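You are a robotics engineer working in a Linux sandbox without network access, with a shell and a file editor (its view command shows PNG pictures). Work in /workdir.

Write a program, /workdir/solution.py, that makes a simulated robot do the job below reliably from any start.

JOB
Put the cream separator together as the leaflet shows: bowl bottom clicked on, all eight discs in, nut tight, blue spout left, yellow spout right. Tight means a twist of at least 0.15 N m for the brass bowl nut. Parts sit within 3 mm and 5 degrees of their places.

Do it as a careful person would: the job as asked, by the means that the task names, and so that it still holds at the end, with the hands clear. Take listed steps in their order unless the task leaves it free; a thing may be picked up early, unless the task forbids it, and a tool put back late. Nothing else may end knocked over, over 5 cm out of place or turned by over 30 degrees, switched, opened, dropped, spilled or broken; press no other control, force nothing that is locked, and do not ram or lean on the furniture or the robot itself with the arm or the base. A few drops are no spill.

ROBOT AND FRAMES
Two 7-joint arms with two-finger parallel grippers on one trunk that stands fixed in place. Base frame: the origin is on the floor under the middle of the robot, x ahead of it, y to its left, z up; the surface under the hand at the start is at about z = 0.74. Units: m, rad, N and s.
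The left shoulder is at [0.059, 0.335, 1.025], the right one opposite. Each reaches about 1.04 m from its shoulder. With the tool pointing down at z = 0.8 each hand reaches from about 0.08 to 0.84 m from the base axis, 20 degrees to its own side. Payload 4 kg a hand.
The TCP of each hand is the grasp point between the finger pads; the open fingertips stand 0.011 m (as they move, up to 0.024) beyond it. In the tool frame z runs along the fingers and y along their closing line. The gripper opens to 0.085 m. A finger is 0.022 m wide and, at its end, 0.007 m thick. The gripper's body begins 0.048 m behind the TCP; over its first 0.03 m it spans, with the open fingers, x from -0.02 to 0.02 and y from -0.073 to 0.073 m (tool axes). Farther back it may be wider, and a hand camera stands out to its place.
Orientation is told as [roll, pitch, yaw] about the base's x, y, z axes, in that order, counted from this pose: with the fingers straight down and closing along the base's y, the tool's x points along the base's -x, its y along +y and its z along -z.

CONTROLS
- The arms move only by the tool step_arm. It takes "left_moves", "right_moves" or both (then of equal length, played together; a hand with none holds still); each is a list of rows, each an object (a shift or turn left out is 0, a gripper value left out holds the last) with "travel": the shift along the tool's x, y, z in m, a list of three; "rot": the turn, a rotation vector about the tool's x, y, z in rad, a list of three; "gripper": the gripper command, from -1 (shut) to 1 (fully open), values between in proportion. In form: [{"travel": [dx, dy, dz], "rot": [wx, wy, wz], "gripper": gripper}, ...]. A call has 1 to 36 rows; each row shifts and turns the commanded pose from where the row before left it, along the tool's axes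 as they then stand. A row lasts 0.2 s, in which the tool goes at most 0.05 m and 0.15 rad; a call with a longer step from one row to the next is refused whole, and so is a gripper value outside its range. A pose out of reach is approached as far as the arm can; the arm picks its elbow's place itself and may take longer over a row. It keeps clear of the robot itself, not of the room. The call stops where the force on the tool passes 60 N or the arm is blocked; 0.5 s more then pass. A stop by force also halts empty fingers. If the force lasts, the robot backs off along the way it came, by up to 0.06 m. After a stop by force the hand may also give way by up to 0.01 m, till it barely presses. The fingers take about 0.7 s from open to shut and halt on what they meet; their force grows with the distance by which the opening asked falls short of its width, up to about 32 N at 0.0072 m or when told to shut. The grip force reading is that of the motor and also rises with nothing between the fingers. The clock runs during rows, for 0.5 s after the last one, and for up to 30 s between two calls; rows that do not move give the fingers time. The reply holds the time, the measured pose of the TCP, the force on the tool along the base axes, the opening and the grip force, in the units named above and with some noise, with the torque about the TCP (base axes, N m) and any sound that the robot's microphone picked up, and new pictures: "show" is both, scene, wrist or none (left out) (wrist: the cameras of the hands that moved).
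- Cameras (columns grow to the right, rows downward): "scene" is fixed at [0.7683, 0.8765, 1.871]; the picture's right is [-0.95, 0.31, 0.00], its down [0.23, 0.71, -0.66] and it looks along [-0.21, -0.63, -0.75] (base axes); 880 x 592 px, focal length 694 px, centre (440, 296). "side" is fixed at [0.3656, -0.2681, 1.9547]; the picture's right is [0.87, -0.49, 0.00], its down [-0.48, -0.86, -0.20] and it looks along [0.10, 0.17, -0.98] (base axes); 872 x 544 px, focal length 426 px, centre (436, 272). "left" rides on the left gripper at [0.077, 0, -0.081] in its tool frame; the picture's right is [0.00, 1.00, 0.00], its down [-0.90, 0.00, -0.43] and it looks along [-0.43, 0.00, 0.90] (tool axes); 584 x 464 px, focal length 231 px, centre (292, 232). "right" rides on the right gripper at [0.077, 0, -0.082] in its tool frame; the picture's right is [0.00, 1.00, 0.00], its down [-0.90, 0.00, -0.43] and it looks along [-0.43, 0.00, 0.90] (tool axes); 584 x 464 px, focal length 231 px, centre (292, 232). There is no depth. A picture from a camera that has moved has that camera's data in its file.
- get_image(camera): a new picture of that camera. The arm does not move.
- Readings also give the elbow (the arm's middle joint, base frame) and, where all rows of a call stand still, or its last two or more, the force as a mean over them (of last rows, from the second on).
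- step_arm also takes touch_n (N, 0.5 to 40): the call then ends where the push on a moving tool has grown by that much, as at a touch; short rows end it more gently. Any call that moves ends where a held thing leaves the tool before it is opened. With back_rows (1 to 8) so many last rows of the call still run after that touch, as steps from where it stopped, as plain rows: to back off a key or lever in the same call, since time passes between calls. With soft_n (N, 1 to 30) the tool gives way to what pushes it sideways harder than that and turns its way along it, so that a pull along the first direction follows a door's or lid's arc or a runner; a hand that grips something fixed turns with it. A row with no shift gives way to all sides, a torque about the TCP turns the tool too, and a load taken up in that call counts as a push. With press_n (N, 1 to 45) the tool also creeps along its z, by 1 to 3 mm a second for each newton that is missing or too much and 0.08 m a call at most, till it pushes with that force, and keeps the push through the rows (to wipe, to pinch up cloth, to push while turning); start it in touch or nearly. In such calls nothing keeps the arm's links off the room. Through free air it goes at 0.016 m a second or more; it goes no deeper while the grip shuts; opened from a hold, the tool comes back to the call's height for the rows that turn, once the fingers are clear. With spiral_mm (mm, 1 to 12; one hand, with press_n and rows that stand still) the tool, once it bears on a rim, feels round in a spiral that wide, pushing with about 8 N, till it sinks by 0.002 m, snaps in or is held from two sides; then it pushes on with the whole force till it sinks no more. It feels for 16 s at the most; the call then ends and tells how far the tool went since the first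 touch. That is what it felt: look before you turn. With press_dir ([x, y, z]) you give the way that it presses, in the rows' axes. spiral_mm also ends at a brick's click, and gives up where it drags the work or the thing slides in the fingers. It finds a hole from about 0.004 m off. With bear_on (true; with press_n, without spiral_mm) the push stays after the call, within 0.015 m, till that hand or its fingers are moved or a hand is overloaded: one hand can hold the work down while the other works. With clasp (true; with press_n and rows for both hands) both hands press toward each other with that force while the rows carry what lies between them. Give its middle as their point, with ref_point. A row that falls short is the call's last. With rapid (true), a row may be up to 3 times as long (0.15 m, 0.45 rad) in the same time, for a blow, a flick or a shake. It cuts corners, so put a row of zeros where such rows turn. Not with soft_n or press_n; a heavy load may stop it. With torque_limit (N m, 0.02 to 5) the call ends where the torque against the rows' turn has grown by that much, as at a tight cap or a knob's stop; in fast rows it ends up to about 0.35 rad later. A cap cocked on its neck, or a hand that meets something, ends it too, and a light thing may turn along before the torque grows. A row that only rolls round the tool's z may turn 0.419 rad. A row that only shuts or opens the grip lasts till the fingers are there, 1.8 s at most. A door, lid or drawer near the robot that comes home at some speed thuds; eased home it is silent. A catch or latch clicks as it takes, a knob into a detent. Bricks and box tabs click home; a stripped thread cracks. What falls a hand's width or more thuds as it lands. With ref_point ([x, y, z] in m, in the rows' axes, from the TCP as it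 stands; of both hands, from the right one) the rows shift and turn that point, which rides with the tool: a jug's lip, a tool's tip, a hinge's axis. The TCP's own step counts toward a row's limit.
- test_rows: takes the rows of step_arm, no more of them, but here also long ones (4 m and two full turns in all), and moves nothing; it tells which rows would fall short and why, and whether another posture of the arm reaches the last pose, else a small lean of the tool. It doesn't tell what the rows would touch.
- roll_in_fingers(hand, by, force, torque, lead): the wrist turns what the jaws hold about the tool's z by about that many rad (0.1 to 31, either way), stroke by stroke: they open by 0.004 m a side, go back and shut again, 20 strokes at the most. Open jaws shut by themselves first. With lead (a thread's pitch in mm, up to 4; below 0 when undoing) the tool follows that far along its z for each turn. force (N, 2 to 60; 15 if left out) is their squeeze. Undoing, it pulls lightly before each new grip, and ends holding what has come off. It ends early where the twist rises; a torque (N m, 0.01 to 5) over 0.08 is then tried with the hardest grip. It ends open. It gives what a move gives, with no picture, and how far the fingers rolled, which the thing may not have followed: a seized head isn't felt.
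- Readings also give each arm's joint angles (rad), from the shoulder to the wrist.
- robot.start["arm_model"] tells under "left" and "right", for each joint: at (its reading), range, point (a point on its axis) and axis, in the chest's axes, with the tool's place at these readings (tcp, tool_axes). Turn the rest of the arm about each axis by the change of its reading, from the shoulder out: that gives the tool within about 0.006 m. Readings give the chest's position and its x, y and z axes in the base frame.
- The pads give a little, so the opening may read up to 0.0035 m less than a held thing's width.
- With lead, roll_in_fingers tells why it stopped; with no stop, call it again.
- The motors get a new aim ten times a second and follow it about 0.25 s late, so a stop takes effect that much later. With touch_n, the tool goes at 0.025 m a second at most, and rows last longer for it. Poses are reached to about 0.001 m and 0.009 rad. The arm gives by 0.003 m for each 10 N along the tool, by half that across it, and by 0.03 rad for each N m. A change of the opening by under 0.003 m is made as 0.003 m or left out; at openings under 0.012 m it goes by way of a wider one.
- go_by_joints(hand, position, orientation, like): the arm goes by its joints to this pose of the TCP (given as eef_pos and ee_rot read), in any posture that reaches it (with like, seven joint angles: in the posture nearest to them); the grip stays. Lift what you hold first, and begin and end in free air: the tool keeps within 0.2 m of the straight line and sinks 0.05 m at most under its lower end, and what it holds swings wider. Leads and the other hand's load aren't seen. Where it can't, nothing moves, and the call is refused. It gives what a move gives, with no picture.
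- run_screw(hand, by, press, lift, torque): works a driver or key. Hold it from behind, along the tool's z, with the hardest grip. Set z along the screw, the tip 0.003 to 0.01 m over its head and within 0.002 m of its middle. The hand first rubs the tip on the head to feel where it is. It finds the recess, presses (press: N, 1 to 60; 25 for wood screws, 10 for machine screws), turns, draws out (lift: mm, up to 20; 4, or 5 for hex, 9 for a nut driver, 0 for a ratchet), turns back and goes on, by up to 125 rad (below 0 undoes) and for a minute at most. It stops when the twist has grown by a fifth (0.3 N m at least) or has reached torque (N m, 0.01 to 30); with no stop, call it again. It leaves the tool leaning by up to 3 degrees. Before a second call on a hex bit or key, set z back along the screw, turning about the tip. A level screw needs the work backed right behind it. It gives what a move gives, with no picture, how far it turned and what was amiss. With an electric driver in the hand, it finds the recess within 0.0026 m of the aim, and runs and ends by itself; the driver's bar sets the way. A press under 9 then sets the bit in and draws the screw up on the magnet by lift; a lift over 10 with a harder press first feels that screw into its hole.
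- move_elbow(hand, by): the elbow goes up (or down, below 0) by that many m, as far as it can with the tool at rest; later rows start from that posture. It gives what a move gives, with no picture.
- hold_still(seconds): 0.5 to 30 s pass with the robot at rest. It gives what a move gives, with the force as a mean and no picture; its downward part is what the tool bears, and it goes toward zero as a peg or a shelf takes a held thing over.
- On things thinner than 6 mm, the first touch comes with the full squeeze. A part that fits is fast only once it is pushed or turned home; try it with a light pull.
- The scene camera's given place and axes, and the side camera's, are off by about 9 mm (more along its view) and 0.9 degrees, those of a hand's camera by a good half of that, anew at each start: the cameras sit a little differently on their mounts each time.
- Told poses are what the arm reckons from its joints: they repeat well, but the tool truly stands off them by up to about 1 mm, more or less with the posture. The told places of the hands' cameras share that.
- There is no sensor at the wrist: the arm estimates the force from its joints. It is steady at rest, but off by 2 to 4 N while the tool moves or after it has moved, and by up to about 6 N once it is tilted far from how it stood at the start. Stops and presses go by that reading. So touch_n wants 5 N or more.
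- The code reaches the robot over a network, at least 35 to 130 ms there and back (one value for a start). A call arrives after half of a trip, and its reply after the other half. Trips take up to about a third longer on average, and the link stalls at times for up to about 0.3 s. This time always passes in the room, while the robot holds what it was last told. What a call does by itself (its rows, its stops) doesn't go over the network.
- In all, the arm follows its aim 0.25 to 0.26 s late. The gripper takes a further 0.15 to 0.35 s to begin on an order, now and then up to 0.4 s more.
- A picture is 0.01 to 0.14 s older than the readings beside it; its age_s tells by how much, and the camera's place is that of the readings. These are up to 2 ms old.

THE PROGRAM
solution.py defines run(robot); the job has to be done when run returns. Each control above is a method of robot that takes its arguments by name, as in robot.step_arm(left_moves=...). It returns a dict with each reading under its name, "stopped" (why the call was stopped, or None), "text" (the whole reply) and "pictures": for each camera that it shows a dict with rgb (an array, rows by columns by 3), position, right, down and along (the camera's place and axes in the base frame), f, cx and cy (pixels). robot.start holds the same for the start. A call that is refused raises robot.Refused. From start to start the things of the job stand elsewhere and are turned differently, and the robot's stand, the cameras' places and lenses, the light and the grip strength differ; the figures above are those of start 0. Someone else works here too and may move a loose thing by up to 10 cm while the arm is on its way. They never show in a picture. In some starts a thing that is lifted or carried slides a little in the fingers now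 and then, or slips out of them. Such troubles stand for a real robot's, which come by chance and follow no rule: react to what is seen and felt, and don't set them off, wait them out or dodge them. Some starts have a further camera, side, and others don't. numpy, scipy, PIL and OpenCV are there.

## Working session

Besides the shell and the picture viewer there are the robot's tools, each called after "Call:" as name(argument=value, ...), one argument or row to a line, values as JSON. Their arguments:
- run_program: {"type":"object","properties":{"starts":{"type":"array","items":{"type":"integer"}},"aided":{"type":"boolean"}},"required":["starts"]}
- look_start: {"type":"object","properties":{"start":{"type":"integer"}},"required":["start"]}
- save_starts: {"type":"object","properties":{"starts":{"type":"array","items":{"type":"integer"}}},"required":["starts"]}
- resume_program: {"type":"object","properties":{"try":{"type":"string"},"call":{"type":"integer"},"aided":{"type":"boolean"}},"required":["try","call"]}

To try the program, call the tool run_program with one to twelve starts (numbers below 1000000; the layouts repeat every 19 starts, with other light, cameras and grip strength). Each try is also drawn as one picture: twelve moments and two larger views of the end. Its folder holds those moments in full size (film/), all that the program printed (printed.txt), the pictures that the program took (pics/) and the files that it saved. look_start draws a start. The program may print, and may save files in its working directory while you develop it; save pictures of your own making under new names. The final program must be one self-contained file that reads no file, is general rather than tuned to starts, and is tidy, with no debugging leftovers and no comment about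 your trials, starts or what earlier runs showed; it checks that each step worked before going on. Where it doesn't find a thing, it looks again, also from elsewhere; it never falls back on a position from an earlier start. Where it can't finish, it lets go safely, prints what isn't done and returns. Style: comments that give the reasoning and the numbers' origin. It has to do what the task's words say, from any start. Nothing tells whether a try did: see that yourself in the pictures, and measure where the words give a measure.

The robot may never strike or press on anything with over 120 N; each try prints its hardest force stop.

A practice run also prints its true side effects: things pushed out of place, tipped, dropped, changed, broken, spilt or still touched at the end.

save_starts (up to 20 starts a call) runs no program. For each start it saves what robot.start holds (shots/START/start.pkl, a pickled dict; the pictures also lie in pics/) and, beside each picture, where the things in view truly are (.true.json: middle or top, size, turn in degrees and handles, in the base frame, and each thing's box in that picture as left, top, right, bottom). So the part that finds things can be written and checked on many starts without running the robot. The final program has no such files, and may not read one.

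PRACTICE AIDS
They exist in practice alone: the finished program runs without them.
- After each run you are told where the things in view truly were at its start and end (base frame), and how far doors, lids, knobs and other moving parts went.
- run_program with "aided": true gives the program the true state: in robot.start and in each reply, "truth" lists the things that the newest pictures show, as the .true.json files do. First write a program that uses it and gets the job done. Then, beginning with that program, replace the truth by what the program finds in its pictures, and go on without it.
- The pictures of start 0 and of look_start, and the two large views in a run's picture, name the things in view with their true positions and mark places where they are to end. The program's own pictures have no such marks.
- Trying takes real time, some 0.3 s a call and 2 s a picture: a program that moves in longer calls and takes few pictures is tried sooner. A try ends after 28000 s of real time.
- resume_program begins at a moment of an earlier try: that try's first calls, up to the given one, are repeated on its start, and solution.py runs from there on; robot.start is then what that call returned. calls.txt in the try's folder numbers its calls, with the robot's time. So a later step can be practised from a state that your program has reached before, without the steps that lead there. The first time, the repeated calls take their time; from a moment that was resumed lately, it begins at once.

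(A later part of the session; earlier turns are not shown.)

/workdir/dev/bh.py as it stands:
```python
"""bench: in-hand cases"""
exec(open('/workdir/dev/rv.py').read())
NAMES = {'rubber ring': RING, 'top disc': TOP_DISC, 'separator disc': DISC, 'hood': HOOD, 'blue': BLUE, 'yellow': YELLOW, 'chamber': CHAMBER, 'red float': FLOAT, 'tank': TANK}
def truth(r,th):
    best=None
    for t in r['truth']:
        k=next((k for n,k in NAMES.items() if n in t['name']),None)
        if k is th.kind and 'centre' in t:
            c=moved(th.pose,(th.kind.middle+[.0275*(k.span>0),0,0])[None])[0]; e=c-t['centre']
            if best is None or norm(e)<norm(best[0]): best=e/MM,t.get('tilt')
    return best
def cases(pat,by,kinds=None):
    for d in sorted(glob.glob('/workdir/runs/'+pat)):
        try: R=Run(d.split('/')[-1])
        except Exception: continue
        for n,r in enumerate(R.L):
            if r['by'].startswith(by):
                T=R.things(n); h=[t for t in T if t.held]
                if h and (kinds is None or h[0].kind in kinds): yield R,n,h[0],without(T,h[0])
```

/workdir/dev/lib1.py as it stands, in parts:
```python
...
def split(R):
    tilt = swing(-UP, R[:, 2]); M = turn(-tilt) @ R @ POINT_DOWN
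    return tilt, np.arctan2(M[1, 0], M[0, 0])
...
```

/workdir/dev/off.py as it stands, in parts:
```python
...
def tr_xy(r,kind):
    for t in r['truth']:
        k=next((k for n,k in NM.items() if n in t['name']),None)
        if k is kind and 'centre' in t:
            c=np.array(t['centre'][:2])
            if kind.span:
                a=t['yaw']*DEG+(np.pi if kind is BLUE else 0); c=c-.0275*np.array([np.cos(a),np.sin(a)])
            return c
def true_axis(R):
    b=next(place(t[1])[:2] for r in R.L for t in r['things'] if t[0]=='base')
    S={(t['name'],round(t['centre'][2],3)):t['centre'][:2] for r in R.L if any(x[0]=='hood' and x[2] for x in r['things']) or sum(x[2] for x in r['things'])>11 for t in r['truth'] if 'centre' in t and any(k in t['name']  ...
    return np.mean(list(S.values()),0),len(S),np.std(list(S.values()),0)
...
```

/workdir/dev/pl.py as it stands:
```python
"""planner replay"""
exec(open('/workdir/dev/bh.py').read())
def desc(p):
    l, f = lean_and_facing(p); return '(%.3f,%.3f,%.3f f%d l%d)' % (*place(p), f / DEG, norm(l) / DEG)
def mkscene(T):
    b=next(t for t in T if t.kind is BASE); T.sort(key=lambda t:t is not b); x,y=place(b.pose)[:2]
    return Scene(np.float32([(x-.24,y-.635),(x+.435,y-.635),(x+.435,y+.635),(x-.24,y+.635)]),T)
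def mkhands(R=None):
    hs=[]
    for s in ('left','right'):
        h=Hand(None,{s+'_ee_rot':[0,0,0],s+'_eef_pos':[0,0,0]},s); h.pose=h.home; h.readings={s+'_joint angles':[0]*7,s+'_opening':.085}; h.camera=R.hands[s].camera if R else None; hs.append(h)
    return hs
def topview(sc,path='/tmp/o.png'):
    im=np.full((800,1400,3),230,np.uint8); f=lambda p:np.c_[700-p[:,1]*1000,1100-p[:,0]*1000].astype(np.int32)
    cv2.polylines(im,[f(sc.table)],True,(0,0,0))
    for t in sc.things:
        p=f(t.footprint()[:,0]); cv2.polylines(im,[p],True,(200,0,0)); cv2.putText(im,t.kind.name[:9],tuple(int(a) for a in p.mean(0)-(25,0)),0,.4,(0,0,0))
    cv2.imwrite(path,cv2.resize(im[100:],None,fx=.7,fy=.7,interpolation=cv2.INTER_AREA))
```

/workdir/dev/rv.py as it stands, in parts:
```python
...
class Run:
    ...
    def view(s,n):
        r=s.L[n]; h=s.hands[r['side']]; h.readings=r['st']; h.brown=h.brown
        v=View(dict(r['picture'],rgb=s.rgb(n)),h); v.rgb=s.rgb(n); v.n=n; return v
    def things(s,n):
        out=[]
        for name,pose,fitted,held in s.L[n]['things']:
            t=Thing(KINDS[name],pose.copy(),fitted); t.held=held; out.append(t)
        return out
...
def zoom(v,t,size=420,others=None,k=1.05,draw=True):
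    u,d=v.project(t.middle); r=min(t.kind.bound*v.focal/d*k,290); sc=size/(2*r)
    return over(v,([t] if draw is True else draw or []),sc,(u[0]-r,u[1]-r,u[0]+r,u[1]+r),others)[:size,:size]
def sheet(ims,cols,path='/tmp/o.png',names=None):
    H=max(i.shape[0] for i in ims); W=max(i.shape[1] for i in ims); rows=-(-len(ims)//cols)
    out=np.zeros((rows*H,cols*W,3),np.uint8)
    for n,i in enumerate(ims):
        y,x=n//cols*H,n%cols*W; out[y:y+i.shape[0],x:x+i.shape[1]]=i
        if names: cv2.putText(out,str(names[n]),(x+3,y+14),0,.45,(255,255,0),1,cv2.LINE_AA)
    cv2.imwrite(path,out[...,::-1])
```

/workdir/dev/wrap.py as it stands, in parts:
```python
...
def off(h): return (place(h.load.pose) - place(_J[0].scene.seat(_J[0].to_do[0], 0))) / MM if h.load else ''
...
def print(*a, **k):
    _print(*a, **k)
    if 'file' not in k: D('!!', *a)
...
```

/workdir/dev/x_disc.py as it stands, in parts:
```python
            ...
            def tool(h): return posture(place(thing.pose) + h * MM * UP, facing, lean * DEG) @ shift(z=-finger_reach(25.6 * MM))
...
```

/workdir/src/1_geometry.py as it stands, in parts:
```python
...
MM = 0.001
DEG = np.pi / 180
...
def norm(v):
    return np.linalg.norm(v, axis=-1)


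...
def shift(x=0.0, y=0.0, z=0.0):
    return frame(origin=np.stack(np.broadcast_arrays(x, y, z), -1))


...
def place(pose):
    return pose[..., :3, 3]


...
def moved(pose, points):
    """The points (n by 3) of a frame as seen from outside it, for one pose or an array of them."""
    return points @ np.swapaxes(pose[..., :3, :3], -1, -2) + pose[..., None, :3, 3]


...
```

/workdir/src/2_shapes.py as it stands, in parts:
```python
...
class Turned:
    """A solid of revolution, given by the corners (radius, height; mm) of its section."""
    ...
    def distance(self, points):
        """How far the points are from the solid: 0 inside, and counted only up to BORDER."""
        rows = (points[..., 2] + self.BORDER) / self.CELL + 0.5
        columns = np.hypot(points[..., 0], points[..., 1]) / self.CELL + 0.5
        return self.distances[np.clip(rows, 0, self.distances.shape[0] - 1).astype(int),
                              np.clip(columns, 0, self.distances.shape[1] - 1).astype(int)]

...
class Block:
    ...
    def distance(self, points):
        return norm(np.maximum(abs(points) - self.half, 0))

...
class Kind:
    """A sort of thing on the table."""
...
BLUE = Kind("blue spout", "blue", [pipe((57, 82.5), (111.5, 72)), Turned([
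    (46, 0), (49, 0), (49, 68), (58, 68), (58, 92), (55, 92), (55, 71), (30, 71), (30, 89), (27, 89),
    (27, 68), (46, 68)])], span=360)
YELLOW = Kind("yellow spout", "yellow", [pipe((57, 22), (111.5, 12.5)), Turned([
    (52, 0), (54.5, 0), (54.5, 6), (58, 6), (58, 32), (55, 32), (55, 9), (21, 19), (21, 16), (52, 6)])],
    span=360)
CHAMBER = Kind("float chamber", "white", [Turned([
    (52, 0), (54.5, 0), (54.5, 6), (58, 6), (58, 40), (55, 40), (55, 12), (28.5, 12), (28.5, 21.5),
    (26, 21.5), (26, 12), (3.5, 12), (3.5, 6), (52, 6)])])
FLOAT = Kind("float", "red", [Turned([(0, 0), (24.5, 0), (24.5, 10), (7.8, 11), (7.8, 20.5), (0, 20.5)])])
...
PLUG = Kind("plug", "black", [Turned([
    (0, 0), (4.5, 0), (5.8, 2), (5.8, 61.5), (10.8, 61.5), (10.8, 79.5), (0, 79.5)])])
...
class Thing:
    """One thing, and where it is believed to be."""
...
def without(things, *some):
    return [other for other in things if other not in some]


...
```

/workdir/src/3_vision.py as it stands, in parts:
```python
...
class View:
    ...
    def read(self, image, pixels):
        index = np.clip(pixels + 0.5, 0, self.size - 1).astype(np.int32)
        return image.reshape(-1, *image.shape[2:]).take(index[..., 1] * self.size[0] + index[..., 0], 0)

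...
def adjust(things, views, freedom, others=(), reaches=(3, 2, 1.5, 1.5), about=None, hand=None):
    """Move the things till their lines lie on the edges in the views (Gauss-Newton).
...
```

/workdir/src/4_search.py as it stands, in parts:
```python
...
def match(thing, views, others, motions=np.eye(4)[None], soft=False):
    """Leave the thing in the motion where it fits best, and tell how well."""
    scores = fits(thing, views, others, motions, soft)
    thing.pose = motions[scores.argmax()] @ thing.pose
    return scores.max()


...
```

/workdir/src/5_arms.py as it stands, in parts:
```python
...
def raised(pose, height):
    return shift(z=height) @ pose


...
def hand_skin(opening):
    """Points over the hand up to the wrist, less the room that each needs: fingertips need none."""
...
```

```bash
cd /workdir; for s in 59 57 56 54; do echo == $s; awk '/\] FLOAT CHAMBER/{p=1} p' runs/024_start$s/dev.txt | grep -v "inspect\|held" | cut -d' ' -f2- | cut -c1-150 | head -42; done
```

```text
== 59
FLOAT CHAMBER right c0.6 (0.845,-0.224,0.786 f0 l29) (0.631,-0.136,0.958 f0 l29) seat
  fingers 0.82 v132 err [ 0.2 -0.5 -0.5] tilt 1.7/2 op 4.4 chg [-0.7  0.4 -1.9] 2.0
  fingers 0.82 v133 err [ 0.3  0.2 -0.5] tilt 0.2/0 op 4.4 chg [ 0.1  0.1 -0.2] 0.3
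  host 0.71 moved [-0.2 -0.4] at [639.4 -79.4]
  lower  [  0.2  -0.  171. ] [-0.8 -0.3  1.9]
  fingers 0.80 v134 err [-0.3  0.2 -0.5] tilt 0.3/0 op 4.4 chg [ 0.1 -0.   0. ] 0.1
  check1 0.86 v135 off [ 0.5 -0.2 -0.9] tilt 0.8  seat err [-0.6 -0.4  0. ] tilt 0.0/0
  check2 0.89 v136 off [ 0.7 -0.2 -1. ] tilt 0.6  seat err [-0.6 -0.4  0. ] tilt 0.0/0
FLOAT right c1.4 (0.686,-0.201,0.779 f-75 l29) (0.641,-0.086,0.963 f-75 l29) seat
  fingers 0.50 v140 err [ 0.2 -1.6 -0.5] tilt 1.0/0 op 16.1 chg [-0.6  0.3 -0.2] 1.1
  fingers 0.53 v141 err [-0.1 -0.9  0.7] tilt 0.9/1 op 16.1 chg [-0.8  0.   0. ] 1.0
  host 0.73 moved [ 0.4 -0. ] at [639.7 -79.4]
  lower  [  0.6   0.5 186.1] [ 0.  -0.8  5. ]
  fingers 0.64 v142 err [ 0.4 -1.4 -0.2] tilt 0.4/2 op 16.1 chg [ 0.6 -0.1  0.1] 0.4
  check1 0.67 v143 off [-2.4 -2.8  2.8] tilt 4.7  seat err [ 3.7  0.6 -0.3] tilt 0.0/0
  check2 0.75 v144 off [-2.   0.   2.2] tilt 0.6  seat err [ 3.7  0.6 -0.3] tilt 0.0/0
TANK right c0.0 (0.724,-0.367,0.809 f29 l4) (0.579,-0.045,1.015 f59 l4) seat
  fingers 0.80 v147 err [-0.2 -0.6 -1.2] tilt 0.7/1 op 1.3 chg [-1.1 -0.3 -0.6] 1.0
  fingers 0.76 v148 err [ 0.5  0.1 -1.3] tilt 0.6/0 op 1.3 chg [-0.1 -0.1  0. ] 0.2
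  host 0.83 moved [-1.8 -0.7] at [638.  -80.1]
  lower  [  0.    0.3 204.6] [-1.   0.4  2.2]
  fingers 0.76 v149 err [ 0.2 -0.  -0.6] tilt 0.3/0 op 1.3 chg [ 0.1 -0.1 -0.2] 0.3
  check1 0.74 v150 off [ 0.2  0.7 -1.5] tilt 0.6  seat err [-0.  -0.1 -0.2] tilt 0.0/0
  check2 0.79 v151 off [ 0.2  0.7 -0.9] tilt 0.4  seat err [-0.  -0.1 -0.2] tilt 0.0/0
PLUG right c0.3 (0.453,-0.036,0.827 f14 l14) (0.634,-0.082,1.042 f29 l15) seat
  fingers 0.46 v154 no truth op 21.6 chg [0.1 0.1 0.1] 0.2
  fingers 0.43 v155 no truth op 21.6 chg [ 0.2 -0.1  0.2] 0.5
  host 0.76 moved [0.  0.1] at [638. -80.]
  lower  [  0.3   0.9 214.3] [-0.8 -0.6  4.5]
  fingers 0.44 v156 no truth op 21.6 chg [-0.3 -0.1 -0.1] 0.4
  check1 0.52 v157 off [ 0.5  0.2 -0.5] tilt 0.7  seat no truth
  check2 0.72 v158 off [ 0.7  0.3 -0.7] tilt 0.8  seat no truth
!! The separator is put together.
== 57
FLOAT CHAMBER right c0.3 (0.787,-0.368,0.788 f-14 l15) (0.634,-0.188,0.960 f0 l15) seat
  fingers 0.79 v140 err [-0.3  0.3 -0.2] tilt 0.8/1 op 4.3 chg [ 0.4  0.2 -0.8] 0.9
  fingers 0.79 v141 err [-0.3  0.3 -1.1] tilt 0.5/1 op 4.3 chg [-0.  0.  0.] 0.2
  host 0.77 moved [ 0.7 -1.1] at [ 638.6 -132.2]
  lower  [  0.5   0.2 171. ] [ 0.7 -0.5  2. ]
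  fingers 0.78 v142 err [ 0.2  0.2 -0.1] tilt 0.1/0 op 4.3 chg [-0.  -0.   0.1] 0.0
  check1 0.87 v143 off [ 0.1  0.2 -0.4] tilt 0.4  seat err [-0.4 -0.2  0. ] tilt 0.0/0
  check2 0.86 v144 off [ 0.5  0.1 -0.7] tilt 0.2  seat err [-0.4 -0.2  0. ] tilt 0.0/0
FLOAT right c3.6 (0.760,-0.127,0.779 f89 l29) (0.632,-0.132,0.963 f0 l29) seat
  fingers 0.60 v147 err [ 0.1 -0.   2.6] tilt 4.2/1 op 15.9 chg [ 0.6 -0.1 -2.5] 4.5
!! float: no clear way for the right hand
  fingers 0.55 v148 err [0.1 0.1 2.5] tilt 0.9/4 op 15.9 chg [-0.3 -0.2 -0.1] 0.7
  host 0.85 moved [-2.5 -0.9] at [ 636.1 -133. ]
  lower  [  0.    0.1 187.1] [-0.7  0.   4.9]
  fingers 0.59 v149 err [-0.2  0.1  2.7] tilt 1.2/0 op 15.9 chg [ 1.2 -0.1  0.4] 1.0
  check1 0.71 v150 off [-0.4 -0.1  2.1] tilt 1.2  seat err [ 0.1 -1.  -0.3] tilt 0.0/0
  check2 0.77 v151 off [0.6 0.6 0.8] tilt 0.7  seat err [ 0.1 -1.  -0.3] tilt 0.0/0
TANK right c0.0 (0.626,-0.601,0.809 f-45 l4) (0.618,-0.200,1.015 f-15 l4) seat
  fingers 0.85 v154 err [ 0.3 -0.1 -0.9] tilt 0.6/1 op 3.2 chg [ 0.2  0.2 -0.4] 0.6
  fingers 0.78 v155 err [-0.3  0.6 -0.3] tilt 0.1/0 op 3.2 chg [ 0.   0.  -0.1] 0.1
  host 0.84 moved [0.2 0.1] at [ 636.3 -132.9]
  lower  [ -0.2   0.4 205.4] [-0.9  1.2  2.2]
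  fingers 0.77 v156 err [-0.3  0.3 -0.2] tilt 0.3/0 op 3.2 chg [ 0.   0.  -0.1] 0.1
  check1 0.80 v157 off [ 0.2 -0.4 -1. ] tilt 0.2  seat err [-0.7  0.1 -0.2] tilt 0.0/0
  check2 0.82 v158 off [ 0.3 -0.4 -1.2] tilt 0.3  seat err [-0.7  0.1 -0.2] tilt 0.0/0
PLUG right c0.3 (0.686,-0.313,0.827 f29 l15) (0.632,-0.135,1.042 f29 l15) seat
  fingers 0.57 v162 no truth op 21.5 chg [-0.1 -0.3  0.2] 1.0
  fingers 0.52 v163 no truth op 21.5 chg [ 0.  -0.   0.2] 0.2
  host 0.76 moved [ 0.3 -0.8] at [ 636.6 -133.7]
  lower  [  0.5   0.5 214. ] [0.4 1.8 1.9]
  UNSEEN 0.35 v164 no truth op 21.5 chg [0. 0. 0.] 0.0
!! plug: the plug isn't seen to have reached its seat
  fingers 0.51 v165 no truth op 21.5 chg [-0.1  0.   0.1] 0.1
  host 0.73 moved [0.4 0.4] at [ 637.  -133.4]
  lower  [ -0.   -0.3 213.7] [0.1 0.5 1.1]
  UNSEEN 0.30 v166 no truth op 21.5 chg [0. 0. 0.] 0.0
!! plug: the plug isn't seen to have reached its seat
  fingers 0.52 v167 no truth op 21.5 chg [-0.1  0.   0.1] 0.1
  host 0.76 moved [-0.3 -0.5] at [ 636.7 -133.9]
  lower  [ -0.1   0.3 213.5] [1.2 1.6 2.8]
  UNSEEN 0.29 v168 no truth op 21.5 chg [0. 0. 0.] 0.0
  check1 0.53 v169 off [ 0.1  0.1 -0.5] tilt 0.2  seat no truth
== 56
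FLOAT CHAMBER right c0.6 (0.852,-0.223,0.786 f0 l29) (0.645,-0.038,0.958 f14 l29) seat
  fingers 0.73 v143 err [-0.  -0.4 -0.4] tilt 1.3/1 op 3.2 chg [-1.   1.2 -1.8] 1.2
  fingers 0.78 v144 err [-0.7 -0.1 -0.6] tilt 1.2/2 op 3.2 chg [-0.1  0.1  0.1] 0.8
  host 0.76 moved [-0.2 -0.1] at [638.   18.7]
  lower  [  0.1   0.6 173.3] [-2.4 -1.6  4.9]
  fingers 0.77 v145 err [-0.1  0.5 -0.5] tilt 0.4/1 op 3.2 chg [-0.1 -0.1  0.2] 0.3
  check1 0.83 v146 off [-0.3 -0.1 -1.2] tilt 0.6  seat err [-0.  -0.3  0. ] tilt 0.0/0
  check2 0.87 v147 off [-0.1  0.  -1.1] tilt 0.2  seat err [-0.  -0.3  0. ] tilt 0.0/0
FLOAT right c0.3 (0.699,-0.191,0.779 f0 l15) (0.638,0.018,0.963 f45 l14) seat
  fingers 0.56 v150 err [-0.3  0.3 -0.4] tilt 0.6/0 op 15.6 chg [0.5 0.2 0.1] 0.6
  fingers 0.57 v151 err [-0.3 -0.3 -0.4] tilt 0.6/1 op 15.6 chg [-0.  0.  0.] 0.4
  host 0.84 moved [-0.5  0.1] at [637.4  18.8]
  lower  [ -0.7  -0.1 184.1] [-0.1 -0.2  3.1]
  fingers 0.60 v152 err [ 0.  -0.  -0.1] tilt 0.5/0 op 15.6 chg [ 0.4 -0.   0. ] 0.0
  check1 0.70 v153 off [-0.3 -2.4  1. ] tilt 0.3  seat err [-0.6  1.8 -0.3] tilt 0.0/0
  check2 0.79 v154 off [-0.3 -2.   2. ] tilt 0.8  seat err [-0.6  1.8 -0.3] tilt 0.0/0
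TANK right c0.1 (0.719,-0.475,0.809 f-59 l4) (0.603,-0.041,1.015 f-30 l4) seat
  fingers 0.81 v157 err [ 0.1  0.2 -1.2] tilt 1.0/1 op 2.9 chg [-1.5  0.7 -0.7] 1.0
  fingers 0.75 v158 err [-0.1 -0.7 -0.5] tilt 0.2/0 op 2.4 chg [-0.4  0.3  0.4] 0.3
  host 0.80 moved [-0.1 -1.5] at [637.3  17.4]
  lower  [  0.6   0.2 205.3] [-1.5 -0.9  1.6]
  fingers 0.80 v159 err [-0.6 -0.  -0.3] tilt 0.2/0 op 2.4 chg [-0.3 -0.1  0. ] 0.3
  check1 0.81 v160 off [ 0.3  0.2 -0.9] tilt 0.1  seat err [-0.7 -0.6 -0.2] tilt 0.0/0
  check2 0.84 v161 off [ 0.5  0.2 -0.9] tilt 0.1  seat err [-0.7 -0.6 -0.2] tilt 0.0/0
PLUG right c1.4 (0.705,-0.082,0.819 f89 l59) (0.623,0.014,1.034 f14 l59) seat
  fingers 0.49 v165 no truth op 21.6 chg [0.3 0.4 0.4] 0.6
  fingers 0.62 v166 no truth op 21.6 chg [-0.   0.   0.1] 0.1
  host 0.28 moved [0. 0.] at [637.3  17.4]
  lower  [  0.2   0.2 213.8] [0.6 0.1 4.1]
  fingers 0.42 v167 no truth op 21.6 chg [0.  0.1 0.1] 0.1
  check1 0.62 v168 off [-0.7 -0.1 -0.6] tilt 1.0  seat no truth
  check2 0.71 v169 off [-0.4  0.  -1.7] tilt 0.8  seat no truth
!! The separator is put together.
== 54
FLOAT CHAMBER right c0.0 (0.705,-0.317,0.788 f0 l0) (0.589,-0.136,0.960 f0 l0) seat
  fingers 0.81 v144 err [-0.5 -0.1 -0.4] tilt 0.5/0 op 2.3 chg [0.1 0.8 0.6] 0.5
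  fingers 0.79 v145 err [-1.   0.3 -0. ] tilt 0.2/0 op 2.3 chg [0. 0. 0.] 0.1
  host 0.81 moved [-0.4  0.4] at [588.1 -78.7]
  lower  [  0.3   0.  170.8] [ 0.2 -0.7  3.2]
  fingers 0.79 v146 err [-0.2  0.  -0.2] tilt 0.2/0 op 2.3 chg [-0.1 -0.   0. ] 0.1
  check1 0.84 v147 off [ 0.9 -0.2 -0.2] tilt 0.5  seat err [-0.9  0.3  0. ] tilt 0.0/0
  check2 0.86 v148 off [ 0.9 -0.1 -0.2] tilt 0.2  seat err [-0.9  0.3  0. ] tilt 0.0/0
FLOAT right c0.0 (0.556,-0.259,0.777 f15 l0) (0.588,-0.079,0.961 f0 l0) seat
  fingers 0.59 v151 err [ 0.4 -0.4  0.2] tilt 0.9/1 op 16.1 chg [0.3 0.2 0.1] 0.8
  fingers 0.63 v152 err [ 0.1  0.3 -0.3] tilt 0.6/1 op 16.1 chg [ 0.1 -0.   0. ] 0.4
  host 0.86 moved [ 0.8 -0.3] at [588.9 -79. ]
  lower  [ -0.    0.2 184.2] [ 1.  -1.6  3.8]
  fingers 0.61 v153 err [ 1.  -0.4  0.3] tilt 1.0/0 op 16.1 chg [ 0.7  0.7 -0.1] 0.8
  check1 0.76 v154 off [1.  0.3 2.4] tilt 2.1  seat err [-0.1 -0.  -0.3] tilt 0.0/0
  check2 0.80 v155 off [0.5 0.7 2.4] tilt 1.4  seat err [-0.1 -0.  -0.3] tilt 0.0/0
TANK right c0.1 (0.722,-0.484,0.809 f45 l4) (0.540,-0.030,1.015 f45 l4) seat
  fingers 0.76 v158 err [ 0.6 -0.1 -0.6] tilt 1.0/1 op 1.2 chg [-0.8  0.  -0.8] 1.1
  fingers 0.78 v159 err [-0.6 -0.3 -0. ] tilt 0.4/0 op 1.2 chg [-0. -0. -0.] 0.0
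  host 0.86 moved [-0.1 -0.2] at [588.8 -79.2]
  lower  [ -0.3   0.3 204.8] [ 0.2 -1.8  3.7]
  fingers 0.78 v160 err [-0.3 -0.4 -0.5] tilt 0.1/0 op 1.2 chg [ 0.   0.1 -0.2] 0.2
  check1 0.76 v161 off [-0.3  0.8 -0.9] tilt 0.4  seat err [-0.2 -1.2 -0.2] tilt 0.0/0
  check2 0.80 v162 off [-0.5  0.7 -0.8] tilt 0.1  seat err [-0.2 -1.2 -0.2] tilt 0.0/0
PLUG right c2.2 (0.574,0.039,0.823 f135 l45) (0.592,-0.091,1.038 f-75 l45) seat
  fingers 0.69 v166 no truth op 22.1 chg [-0.4  0.3 -0.1] 0.4
  fingers 0.65 v167 no truth op 22.1 chg [-0.3  0.1  0.2] 0.2
  host 0.76 moved [-0.8  0.6] at [588.  -78.6]
  lower  [  0.5  -0.5 215.4] [ 0.4 -0.2  6. ]
  fingers 0.60 v168 no truth op 22.1 chg [-0.1  0.   0.1] 0.1
  check1 0.50 v169 off [-0.4  0.6 -0.7] tilt 0.9  seat no truth
  check2 0.60 v170 off [ 0.2 -1.6  0.1] tilt 0.5  seat no truth
!! The separator is put together.
```

```bash
cd /workdir; cat > /tmp/t1.py <<'E'
exec(open('/workdir/dev/pl.py').read())
ims=[];names=[]
for run,ns in (('024_start59',(141,142,143,144)),('024_start56',(151,152,153,154))):
  R=Run(run)
  for n in ns:
    T=R.things(n); v=R.view(n); f=next(t for t in T if t.kind is FLOAT); c=next(t for t in T if t.kind is CHAMBER)
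    print(run,n,desc(v.tool),[(t['name'],t['centre'],t['tilt'],t['size']) for t in R.L[n]['truth'] if 'float' in t['name']])
    ims.append(zoom(v,c,400,k=.75,draw=[f,c] if n!=ns[1] else [])); names.append(n)
sheet(ims,4,names=names)
E
python3 /tmp/t1.py; grep -n "" runs/024_start59/calls.txt | sed -n '/14[0-9][0-9]\.[0-9] s/p' | head -3; grep -n "FLOAT right" -A8 runs/024_start59/dev.txt | cut -c1-60
```

```text
024_start59 141 (0.631,-0.047,1.002 f-75 l28) [('white float chamber', [0.64, -0.079, 0.932], 0, [0.116, 0.116, 0.04]), ('red float', [0.629, -0.039, 0.973], 1, [0.05, 0.05, 0.021])]
024_start59 142 (0.642,-0.086,0.964 f-75 l27) [('white float chamber', [0.64, -0.079, 0.932], 0, [0.116, 0.116, 0.04]), ('red float', [0.64, -0.078, 0.936], 2, [0.05, 0.05, 0.021])]
024_start59 143 (0.643,-0.097,1.019 f-75 l27) [('white float chamber', [0.637, -0.08, 0.932], 0, [0.116, 0.116, 0.04]), ('red float', [0.636, -0.08, 0.935], 0, [0.05, 0.05, 0.021])]
024_start59 144 (0.616,-0.082,1.017 f4 l0) [('white float chamber', [0.637, -0.08, 0.932], 0, [0.116, 0.116, 0.04]), ('red float', [0.636, -0.08, 0.935], 0, [0.05, 0.05, 0.021])]
024_start56 151 (0.597,0.007,1.004 f15 l15) [('white float chamber', [0.638, 0.019, 0.932], 0, [0.116, 0.116, 0.04]), ('red float', [0.599, 0.008, 0.976], 1, [0.05, 0.05, 0.021])]
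024_start56 152 (0.635,0.019,0.963 f15 l15) [('white float chamber', [0.637, 0.019, 0.932], 0, [0.116, 0.116, 0.04]), ('red float', [0.637, 0.019, 0.935], 0, [0.05, 0.05, 0.021])]
024_start56 153 (0.594,0.007,1.007 f15 l15) [('white float chamber', [0.638, 0.018, 0.932], 0, [0.116, 0.116, 0.04]), ('red float', [0.638, 0.017, 0.935], 0, [0.05, 0.05, 0.021])]
024_start56 154 (0.641,-0.025,1.007 f94 l14) [('white float chamber', [0.638, 0.018, 0.932], 0, [0.116, 0.116, 0.04]), ('red float', [0.638, 0.017, 0.935], 0, [0.05, 0.05, 0.021])]
193:[1115|3022] FLOAT right c1.4 (0.686,-0.201,0.779 f-75 l2
194-[1131|3044]   inspect v138 0.67 err [ 0.5 -0.8  0.3] til
195-[1151|3071]   fingers 0.50 v140 err [ 0.2 -1.6 -0.5] til
196-[1151|3073]   held right c1.3 (0.686,-0.201,0.814 f-74 l
197-[1156|3082]   fingers 0.53 v141 err [-0.1 -0.9  0.7] til
198-[1156|3082]   host 0.73 moved [ 0.4 -0. ] at [639.7 -79.
199-[1164|3099]   lower  [  0.6   0.5 186.1] [ 0.  -0.8  5. 
200-[1164|3101]   fingers 0.64 v142 err [ 0.4 -1.4 -0.2] til
201-[1170|3121]   check1 0.67 v143 off [-2.4 -2.8  2.8] tilt
```

View /tmp/o.png

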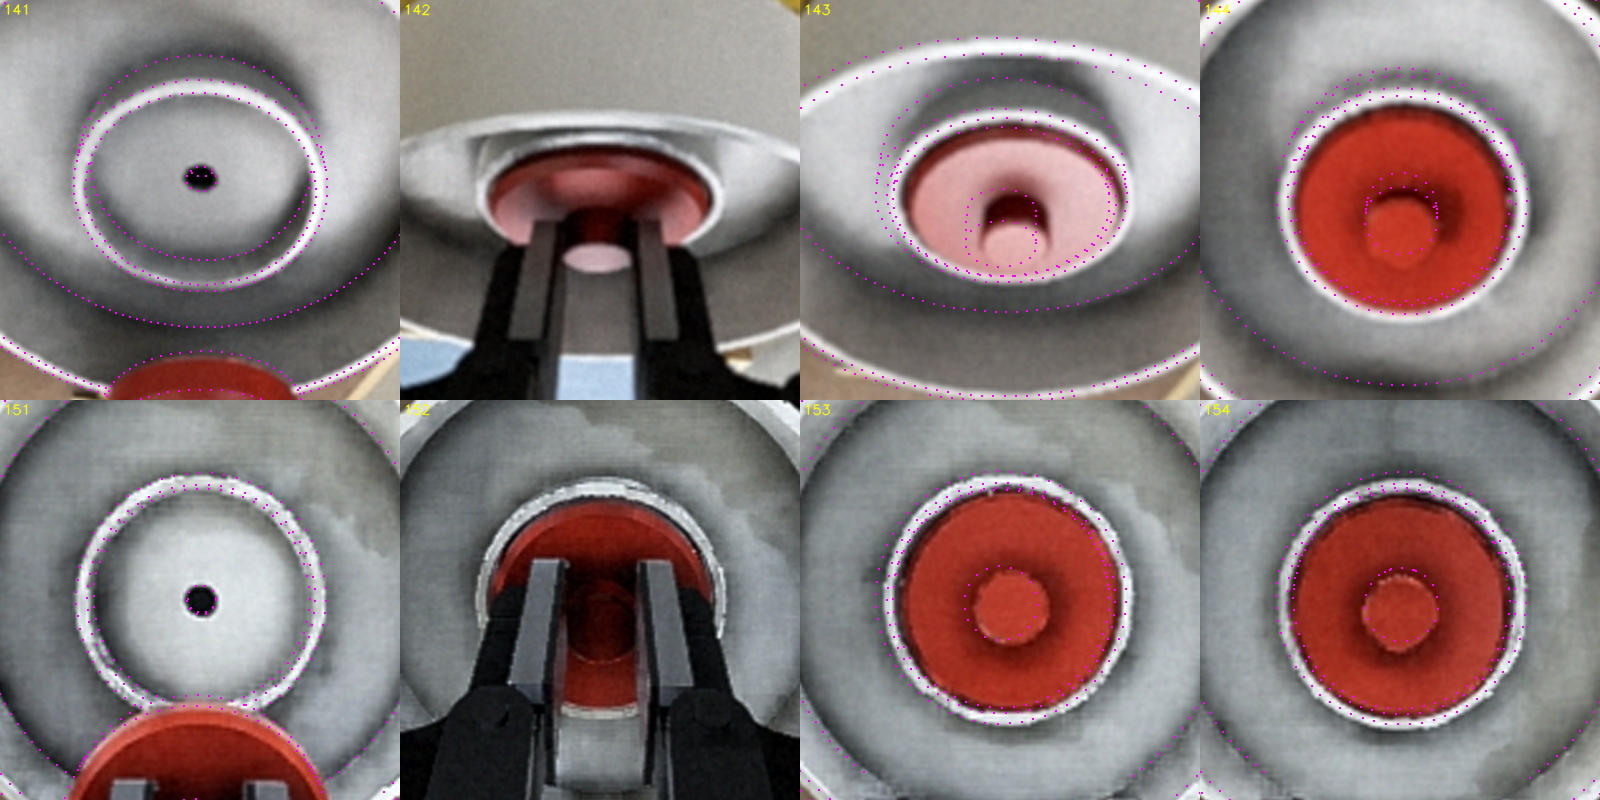

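```bash
cd /workdir; cat dev/rims.py; cat > /tmp/t1.py <<'E'
exec(open('/workdir/dev/pl.py').read())
ims=[];names=[]
for run,ns,K in (('024_start59',(138,139,140),FLOAT),('024_start57',(145,146,147),FLOAT),('024_start57',(161,162,164),PLUG),('024_start54',(165,166,168),PLUG)):
  R=Run(run)
  for n in ns:
    T=R.things(n); v=R.view(n); f=next(t for t in T if t.kind is K)
    ims.append(zoom(v,f,330,k=1.1,others=T)); names.append('%d %s'%(n,R.L[n]['by'][:6]))
sheet(ims,6,names=names)
E
python3 /tmp/t1.py
```

```text
"""map of edge agreement over (r,z) for a kind, from views with known poses"""
exec(open('/workdir/dev/bh.py').read())
def gather(kind,pat='02[012]*',limit=60,near=.3):
    out=[]
    for d in sorted(glob.glob('/workdir/runs/'+pat)):
        try: R=Run(d.split('/')[-1])
        except Exception: continue
        for n,r in enumerate(R.L):
            if not r['by'].startswith('look_at'): continue
            T=R.things(n)
            for t in T:
                if t.kind is kind and not t.held and norm(t.middle-r['picture']['position'])<near:
                    tr=truth(r,t)
                    if tr and tr[1]==0 and norm(tr[0])<3: out.append((R,n,t,without(T,t)))
    return out[::1+len(out)//limit]
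def emap(kind,items,rs,zs):
    tot=np.zeros((len(zs),len(rs))); cnt=tot+1e-6
    ang=np.linspace(0,2*np.pi,90,endpoint=False); c,s=np.cos(ang),np.sin(ang)
    for R,n,t,o in items:
        v=R.view(n); adjust([t],[v],[MM,MM,0,0,0,0],o)
        if match(replace(t),[v],o)<.45: continue
        for i,z in enumerate(zs):
            P=np.stack([np.outer(rs,c),np.outer(rs,s),np.zeros((len(rs),90))+z],-1)*MM
            Dd=np.broadcast_to(np.c_[-s,c,0*s],P.shape)
            P=moved(t.pose,P.reshape(-1,3)); Dd=Dd.reshape(-1,3)@t.pose[:3,:3].T
            px=v.project(P)[0]; keep=v.read(v.free,px)
            Q=P+unit(v.eye-P)*3*MM
            for th in [t]+o: keep[keep]=~th.hides(Q[keep],v.eye)
            al=unit(v.project(P+.1*MM*Dd)[0]-px); nr=al[:,::-1]*[1,-1]
            a=v.agreement(px,nr)*keep
            tot[i]+=a.reshape(len(rs),-1).sum(1); cnt[i]+=keep.reshape(len(rs),-1).sum(1)
    return tot/(cnt+150)
def draw(kind,M,rs,zs,sc=8):
    im=cv2.resize((np.clip(M[::-1],0,1)**2*255).astype(np.uint8),None,fx=sc/2,fy=sc/2,interpolation=cv2.INTER_NEAREST)
    im=np.dstack([im]*3).copy(); c=kind.solids[-1].corners/MM
    cv2.polylines(im,[np.round(np.c_[(c[:,0]-rs[0]+.25)*sc,(zs[-1]-c[:,1]+.25)*sc]).astype(np.int32)],True,(255,0,0),1)
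    for r in range(0,int(rs[-1]),10): cv2.putText(im,str(r),(int(r*sc),im.shape[0]-2),0,.35,(0,255,0))
    for z in range(0,int(zs[-1]),10): cv2.putText(im,str(z),(0,int((zs[-1]-z)*sc)),0,.35,(0,255,0))
    return im
```

View /tmp/o.png

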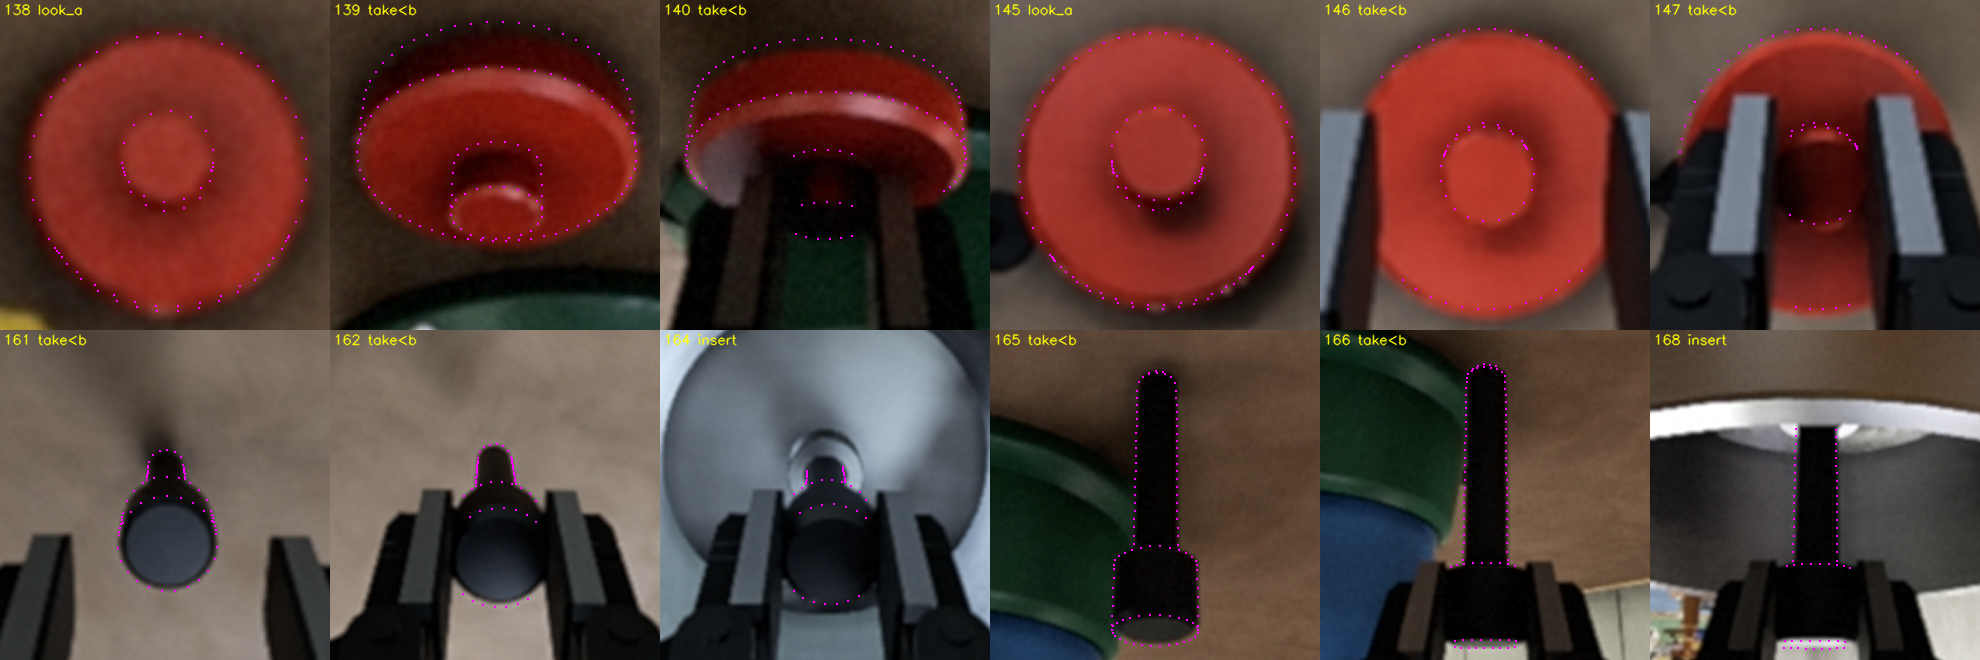

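```bash
cd /workdir; cat > dev/shape.py <<'E'
"""coordinate search of a section's parameters over recorded close views"""
exec(open('/workdir/dev/pl.py').read())
def collect(kind,pats,limit=36):
    out=[]
    for pat in pats:
      for d in sorted(glob.glob('/workdir/runs/'+pat)):
        try: R=Run(d.split('/')[-1])
        except Exception: continue
        for n,r in enumerate(R.L):
            for name,pose,fitted,held in r['things']:
                if name==kind.name and not fitted and norm(place(pose)-r['picture']['position'])<.2 and r['by'][:4] in('take','aim<','inse') and (held or r['by'][:4]=='take' and norm(place(pose)[:2]-r['st'][r['side']+'_eef_pos'][:2])<.04): out.append((R,n))
    items=[]
    for R,n in out[::1+len(out)//limit]:
        T=R.things(n); t=next(t for t in T if t.kind is kind); items.append((R.view(n),t,without(T,t)))
    return items
def score(kind,items,detail=False):
    s=[]
    for v,t,o in items:
        p=Thing(kind,t.pose)
        if t.held: adjust([p],[v],[MM, MM, 0.8 * MM, 2 * DEG, 3 * DEG, DEG],o,(3,2,1.5),v.tool@shift(z=.018))
        else: adjust([p],[v],[2*MM,2*MM,0,0,0,0],o,(3,2,1.5))
        s.append(match(p,[v],o))
    return np.array(s) if detail else np.mean(s)
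def search(make,x,items,steps=(.8,.4)):
    x=np.array(x,float); best=score(make(x),items); print('start',best)
    for st in steps:
      for _ in range(2):
        for i in range(len(x)):
            for d in (st,-st):
                y=x.copy(); y[i]+=d; s=score(make(y),items)
                if s>best+.001: x,best=y,s; break
        print(st,x,'%.3f'%best,flush=True)
    return x
E
cat > /tmp/t1.py <<'E'
exec(open('/workdir/dev/shape.py').read())
np.set_printoptions(precision=2)
it=collect(FLOAT,['024*','023*','022*']); print(len(it),score(FLOAT,it,True))
mk=lambda x:Kind('f','red',[Turned([(0,0),(x[0]-x[1],0),(x[0],x[1]),(x[0],x[2]-x[3]),(x[0]-x[3],x[2]),(x[4],x[2]),(x[4],x[5]-x[6]),(x[4]-x[6],x[5]),(0,x[5])])])
x=search(mk,[24.8,2,12,2,7.8,21,1],it); print(score(mk(x),it,True))
it=collect(PLUG,['024*','023*','022*']); print(len(it),score(PLUG,it,True))
mk=lambda x:Kind('f','black',[Turned([(0,0),(4.5,0),(x[0],2),(x[0],x[1]),(x[2]-x[3],x[1]),(x[2],x[1]+x[3]),(x[2],x[4]-x[5]),(x[2]-x[5],x[4]),(0,x[4])])])
x=search(mk,[5.8,61,10.8,1.5,80,1.5],it); print(score(mk(x),it,True)); print([ (t.held and v.n) for v,t,o in it])
E
python3 /tmp/t1.py
```

```text
32 [0.58 0.52 0.56 0.59 0.58 0.59 0.63 0.59 0.63 0.57 0.55 0.59 0.65 0.46 0.54 0.59 0.59 0.49 0.53 0.61 0.61 0.56 0.6  0.57 0.5  0.19 0.62 0.56 0.68 0.64 0.62 0.6 ]
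start 0.6134985992119727
0.8 [24.8  2.  12.   2.   7.8 21.   1. ] 0.613
0.8 [24.8  2.  12.   2.   7.8 21.   1. ] 0.613
0.4 [24.8  2.  12.   2.   7.8 21.   1. ] 0.613
0.4 [24.8  2.  12.   2.   7.8 21.   1. ] 0.613
[0.64 0.58 0.6  0.57 0.65 0.65 0.68 0.57 0.63 0.58 0.61 0.62 0.67 0.46 0.5  0.57 0.64 0.62 0.59 0.65 0.61 0.66 0.7  0.62 0.45 0.33 0.74 0.63 0.72 0.71 0.69 0.68]
28 [0.55 0.7  0.67 0.62 0.44 0.49 0.46 0.57 0.52 0.33 0.52 0.31 0.53 0.36 0.42 0.44 0.43 0.57 0.6  0.42 0.51 0.6  0.62 0.48 0.6  0.55 0.59 0.4 ]
start 0.5223481769314552
0.8 [ 5.8 61.  10.8  0.7 80.   1.5] 0.524
0.8 [ 5.8 61.  10.8  0.7 80.   1.5] 0.524
0.4 [ 5.8 61.  10.8  0.7 80.   1.9] 0.544
0.4 [ 5.8 61.  10.8  0.7 80.   1.9] 0.544
[0.55 0.63 0.65 0.61 0.54 0.69 0.56 0.57 0.58 0.36 0.57 0.35 0.58 0.36 0.5  0.49 0.45 0.51 0.66 0.66 0.43 0.58 0.61 0.52 0.64 0.62 0.48 0.51]
[False, 166, 167, 168, 165, 166, 167, 162, 163, 164, 165, 166, 167, 168, 154, 155, 156, 193, 194, 195, 100, 101, 117, 118, 114, 115, 111, 112]
```

```bash
cd /workdir; cat > /tmp/t1.py <<'E'
exec(open('/workdir/dev/off.py').read().split("if __name__")[0])
R=Run('024_start57'); ax=true_axis(R)[0]; ims=[]
for n in range(143,151):
    T=R.things(n); v=R.view(n); sc=mkscene(T); op=R.L[n]['st'][R.L[n]['side']+'_opening']
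    pts,needs=hand_skin(round(op,3)); W=moved(v.tool,pts)
    d={t.kind.name:(t.distance(W)) for t in T if t.fitted}; k=min(d,key=lambda k:d[k].min())
    print(n,R.L[n]['by'][:8],desc(v.tool),'op',op,k,'%.1f'%(d[k].min()*1000),pts[d[k].argmin()]*1000,[(K.name[:4],(tr_xy(R.L[n],K)-ax)*1000) for K in (BLUE,YELLOW,CHAMBER) if tr_xy(R.L[n],K) is not None])
    if n==146:
        for up in (-.035,-.02,0,.03,.06,.1):
            W=moved(raised(v.tool,up),pts); d={t.kind.name:(t.distance(W)) for t in T if t.fitted}; k=min(d,key=lambda k:d[k].min()); print('    ',up,k,'%.1f'%(d[k].min()*1000),pts[d[k].argmin()]*1000)
    ims.append(cv2.resize(v.rgb,None,fx=.6,fy=.6))
sheet(ims,4)
E
python3 /tmp/t1.py; grep -n "FLOAT right" -A8 runs/024_start57/dev.txt | cut -c1-130
```

```text
143 look_at< (0.596,-0.130,1.047 f0 l14) op 0.02 float chamber 70.0 [-11.  -17.   24.1] [('blue', array([ 1.4, -1.2])), ('yell', array([ 1.4, -2.2])), ('floa', array([ 0.9, -1.7]))]
144 look_at< (0.638,-0.143,1.055 f79 l0) op 0.02 base 79.5 [  9.  -0. -60.] [('blue', array([ 1.4, -1.2])), ('yell', array([ 1.4, -2.2])), ('floa', array([ 0.9, -1.7]))]
145 look_at< (0.760,-0.183,0.810 f90 l29) op 0.02 yellow spout 36.0 [ 96.  -28.  -64.5] [('blue', array([ 1.4, -1.2])), ('yell', array([ 1.4, -2.2])), ('floa', array([ 0.9, -1.7]))]
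146 take<bri (0.760,-0.127,0.814 f89 l30) op 0.0299 blue spout 9.0 [ 14.  -57.5 -72. ] [('blue', array([ 1.4, -1.2])), ('yell', array([ 1.4, -1.2])), ('floa', array([ 0.9, -1.7]))]
     -0.035 base 18.0 [ -4.7 -47.  -24.6]
     -0.02 blue spout 9.9 [ 14.  -57.5 -72. ]
     0 blue spout 9.0 [ 14.  -57.5 -72. ]
     0.03 yellow spout 9.0 [ 14.  -57.5 -72. ]
     0.06 float chamber 9.0 [ 14.  -57.5 -72. ]
     0.1 float chamber 14.2 [  4.7 -51.5 -44.9]
147 take<bri (0.760,-0.126,0.814 f89 l29) op 0.0159 blue spout 12.5 [ 14. -54. -72.] [('blue', array([ 1.4, -1.2])), ('yell', array([ 1.4, -1.2])), ('floa', array([ 0.9, -1.7]))]
148 aim<inse (0.607,-0.164,0.999 f44 l25) op 0.0159 float chamber 22.1 [-11.  -15.   24.2] [('blue', array([ 0.4, -2.2])), ('yell', array([-0.6, -2.2])), ('floa', array([-2.1, -1.7]))]
149 insert<b (0.633,-0.136,0.964 f44 l26) op 0.0159 float chamber 11.3 [-11.  -15.   24.2] [('blue', array([ 0.4, -2.2])), ('yell', array([-0.1, -2.2])), ('floa', array([-1.1, -2.7]))]
150 look_at< (0.595,-0.174,0.998 f44 l25) op 0.0304 float chamber 20.3 [-11.  -15.   23.4] [('blue', array([ 0.4, -2.2])), ('yell', array([-0.1, -2.2])), ('floa', array([-1.1, -2.7]))]
192:[1125|2931] FLOAT right c3.6 (0.760,-0.127,0.779 f89 l29) (0.632,-0.132,0.963 f0 l29) seat
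193-[1132|2936]   inspect v145 0.64 err [-0.3  0.8  0.2] tilt 0.0/0 
194-[1145|2951]   fingers 0.60 v147 err [ 0.1 -0.   2.6] tilt 4.2/1 op 15.9 chg [ 0.6 -0.1 -2.5] 4.5
195-[1145|2954]   held right c0.6 (0.760,-0.126,0.814 f89 l29) (0.634,-0.132,0.961 f0 l25) seat
196-[1145|2955] !! float: no clear way for the right hand
197-[1150|2962]   held right c0.6 (0.760,-0.126,0.814 f89 l29) (0.636,-0.135,0.961 f44 l25) seat
198-[1158|2973]   fingers 0.55 v148 err [0.1 0.1 2.5] tilt 0.9/4 op 15.9 chg [-0.3 -0.2 -0.1] 0.7
199-[1158|2973]   host 0.85 moved [-2.5 -0.9] at [ 636.1 -133. ]
200-[1167|2997]   lower  [  0.    0.1 187.1] [-0.7  0.   4.9]
```

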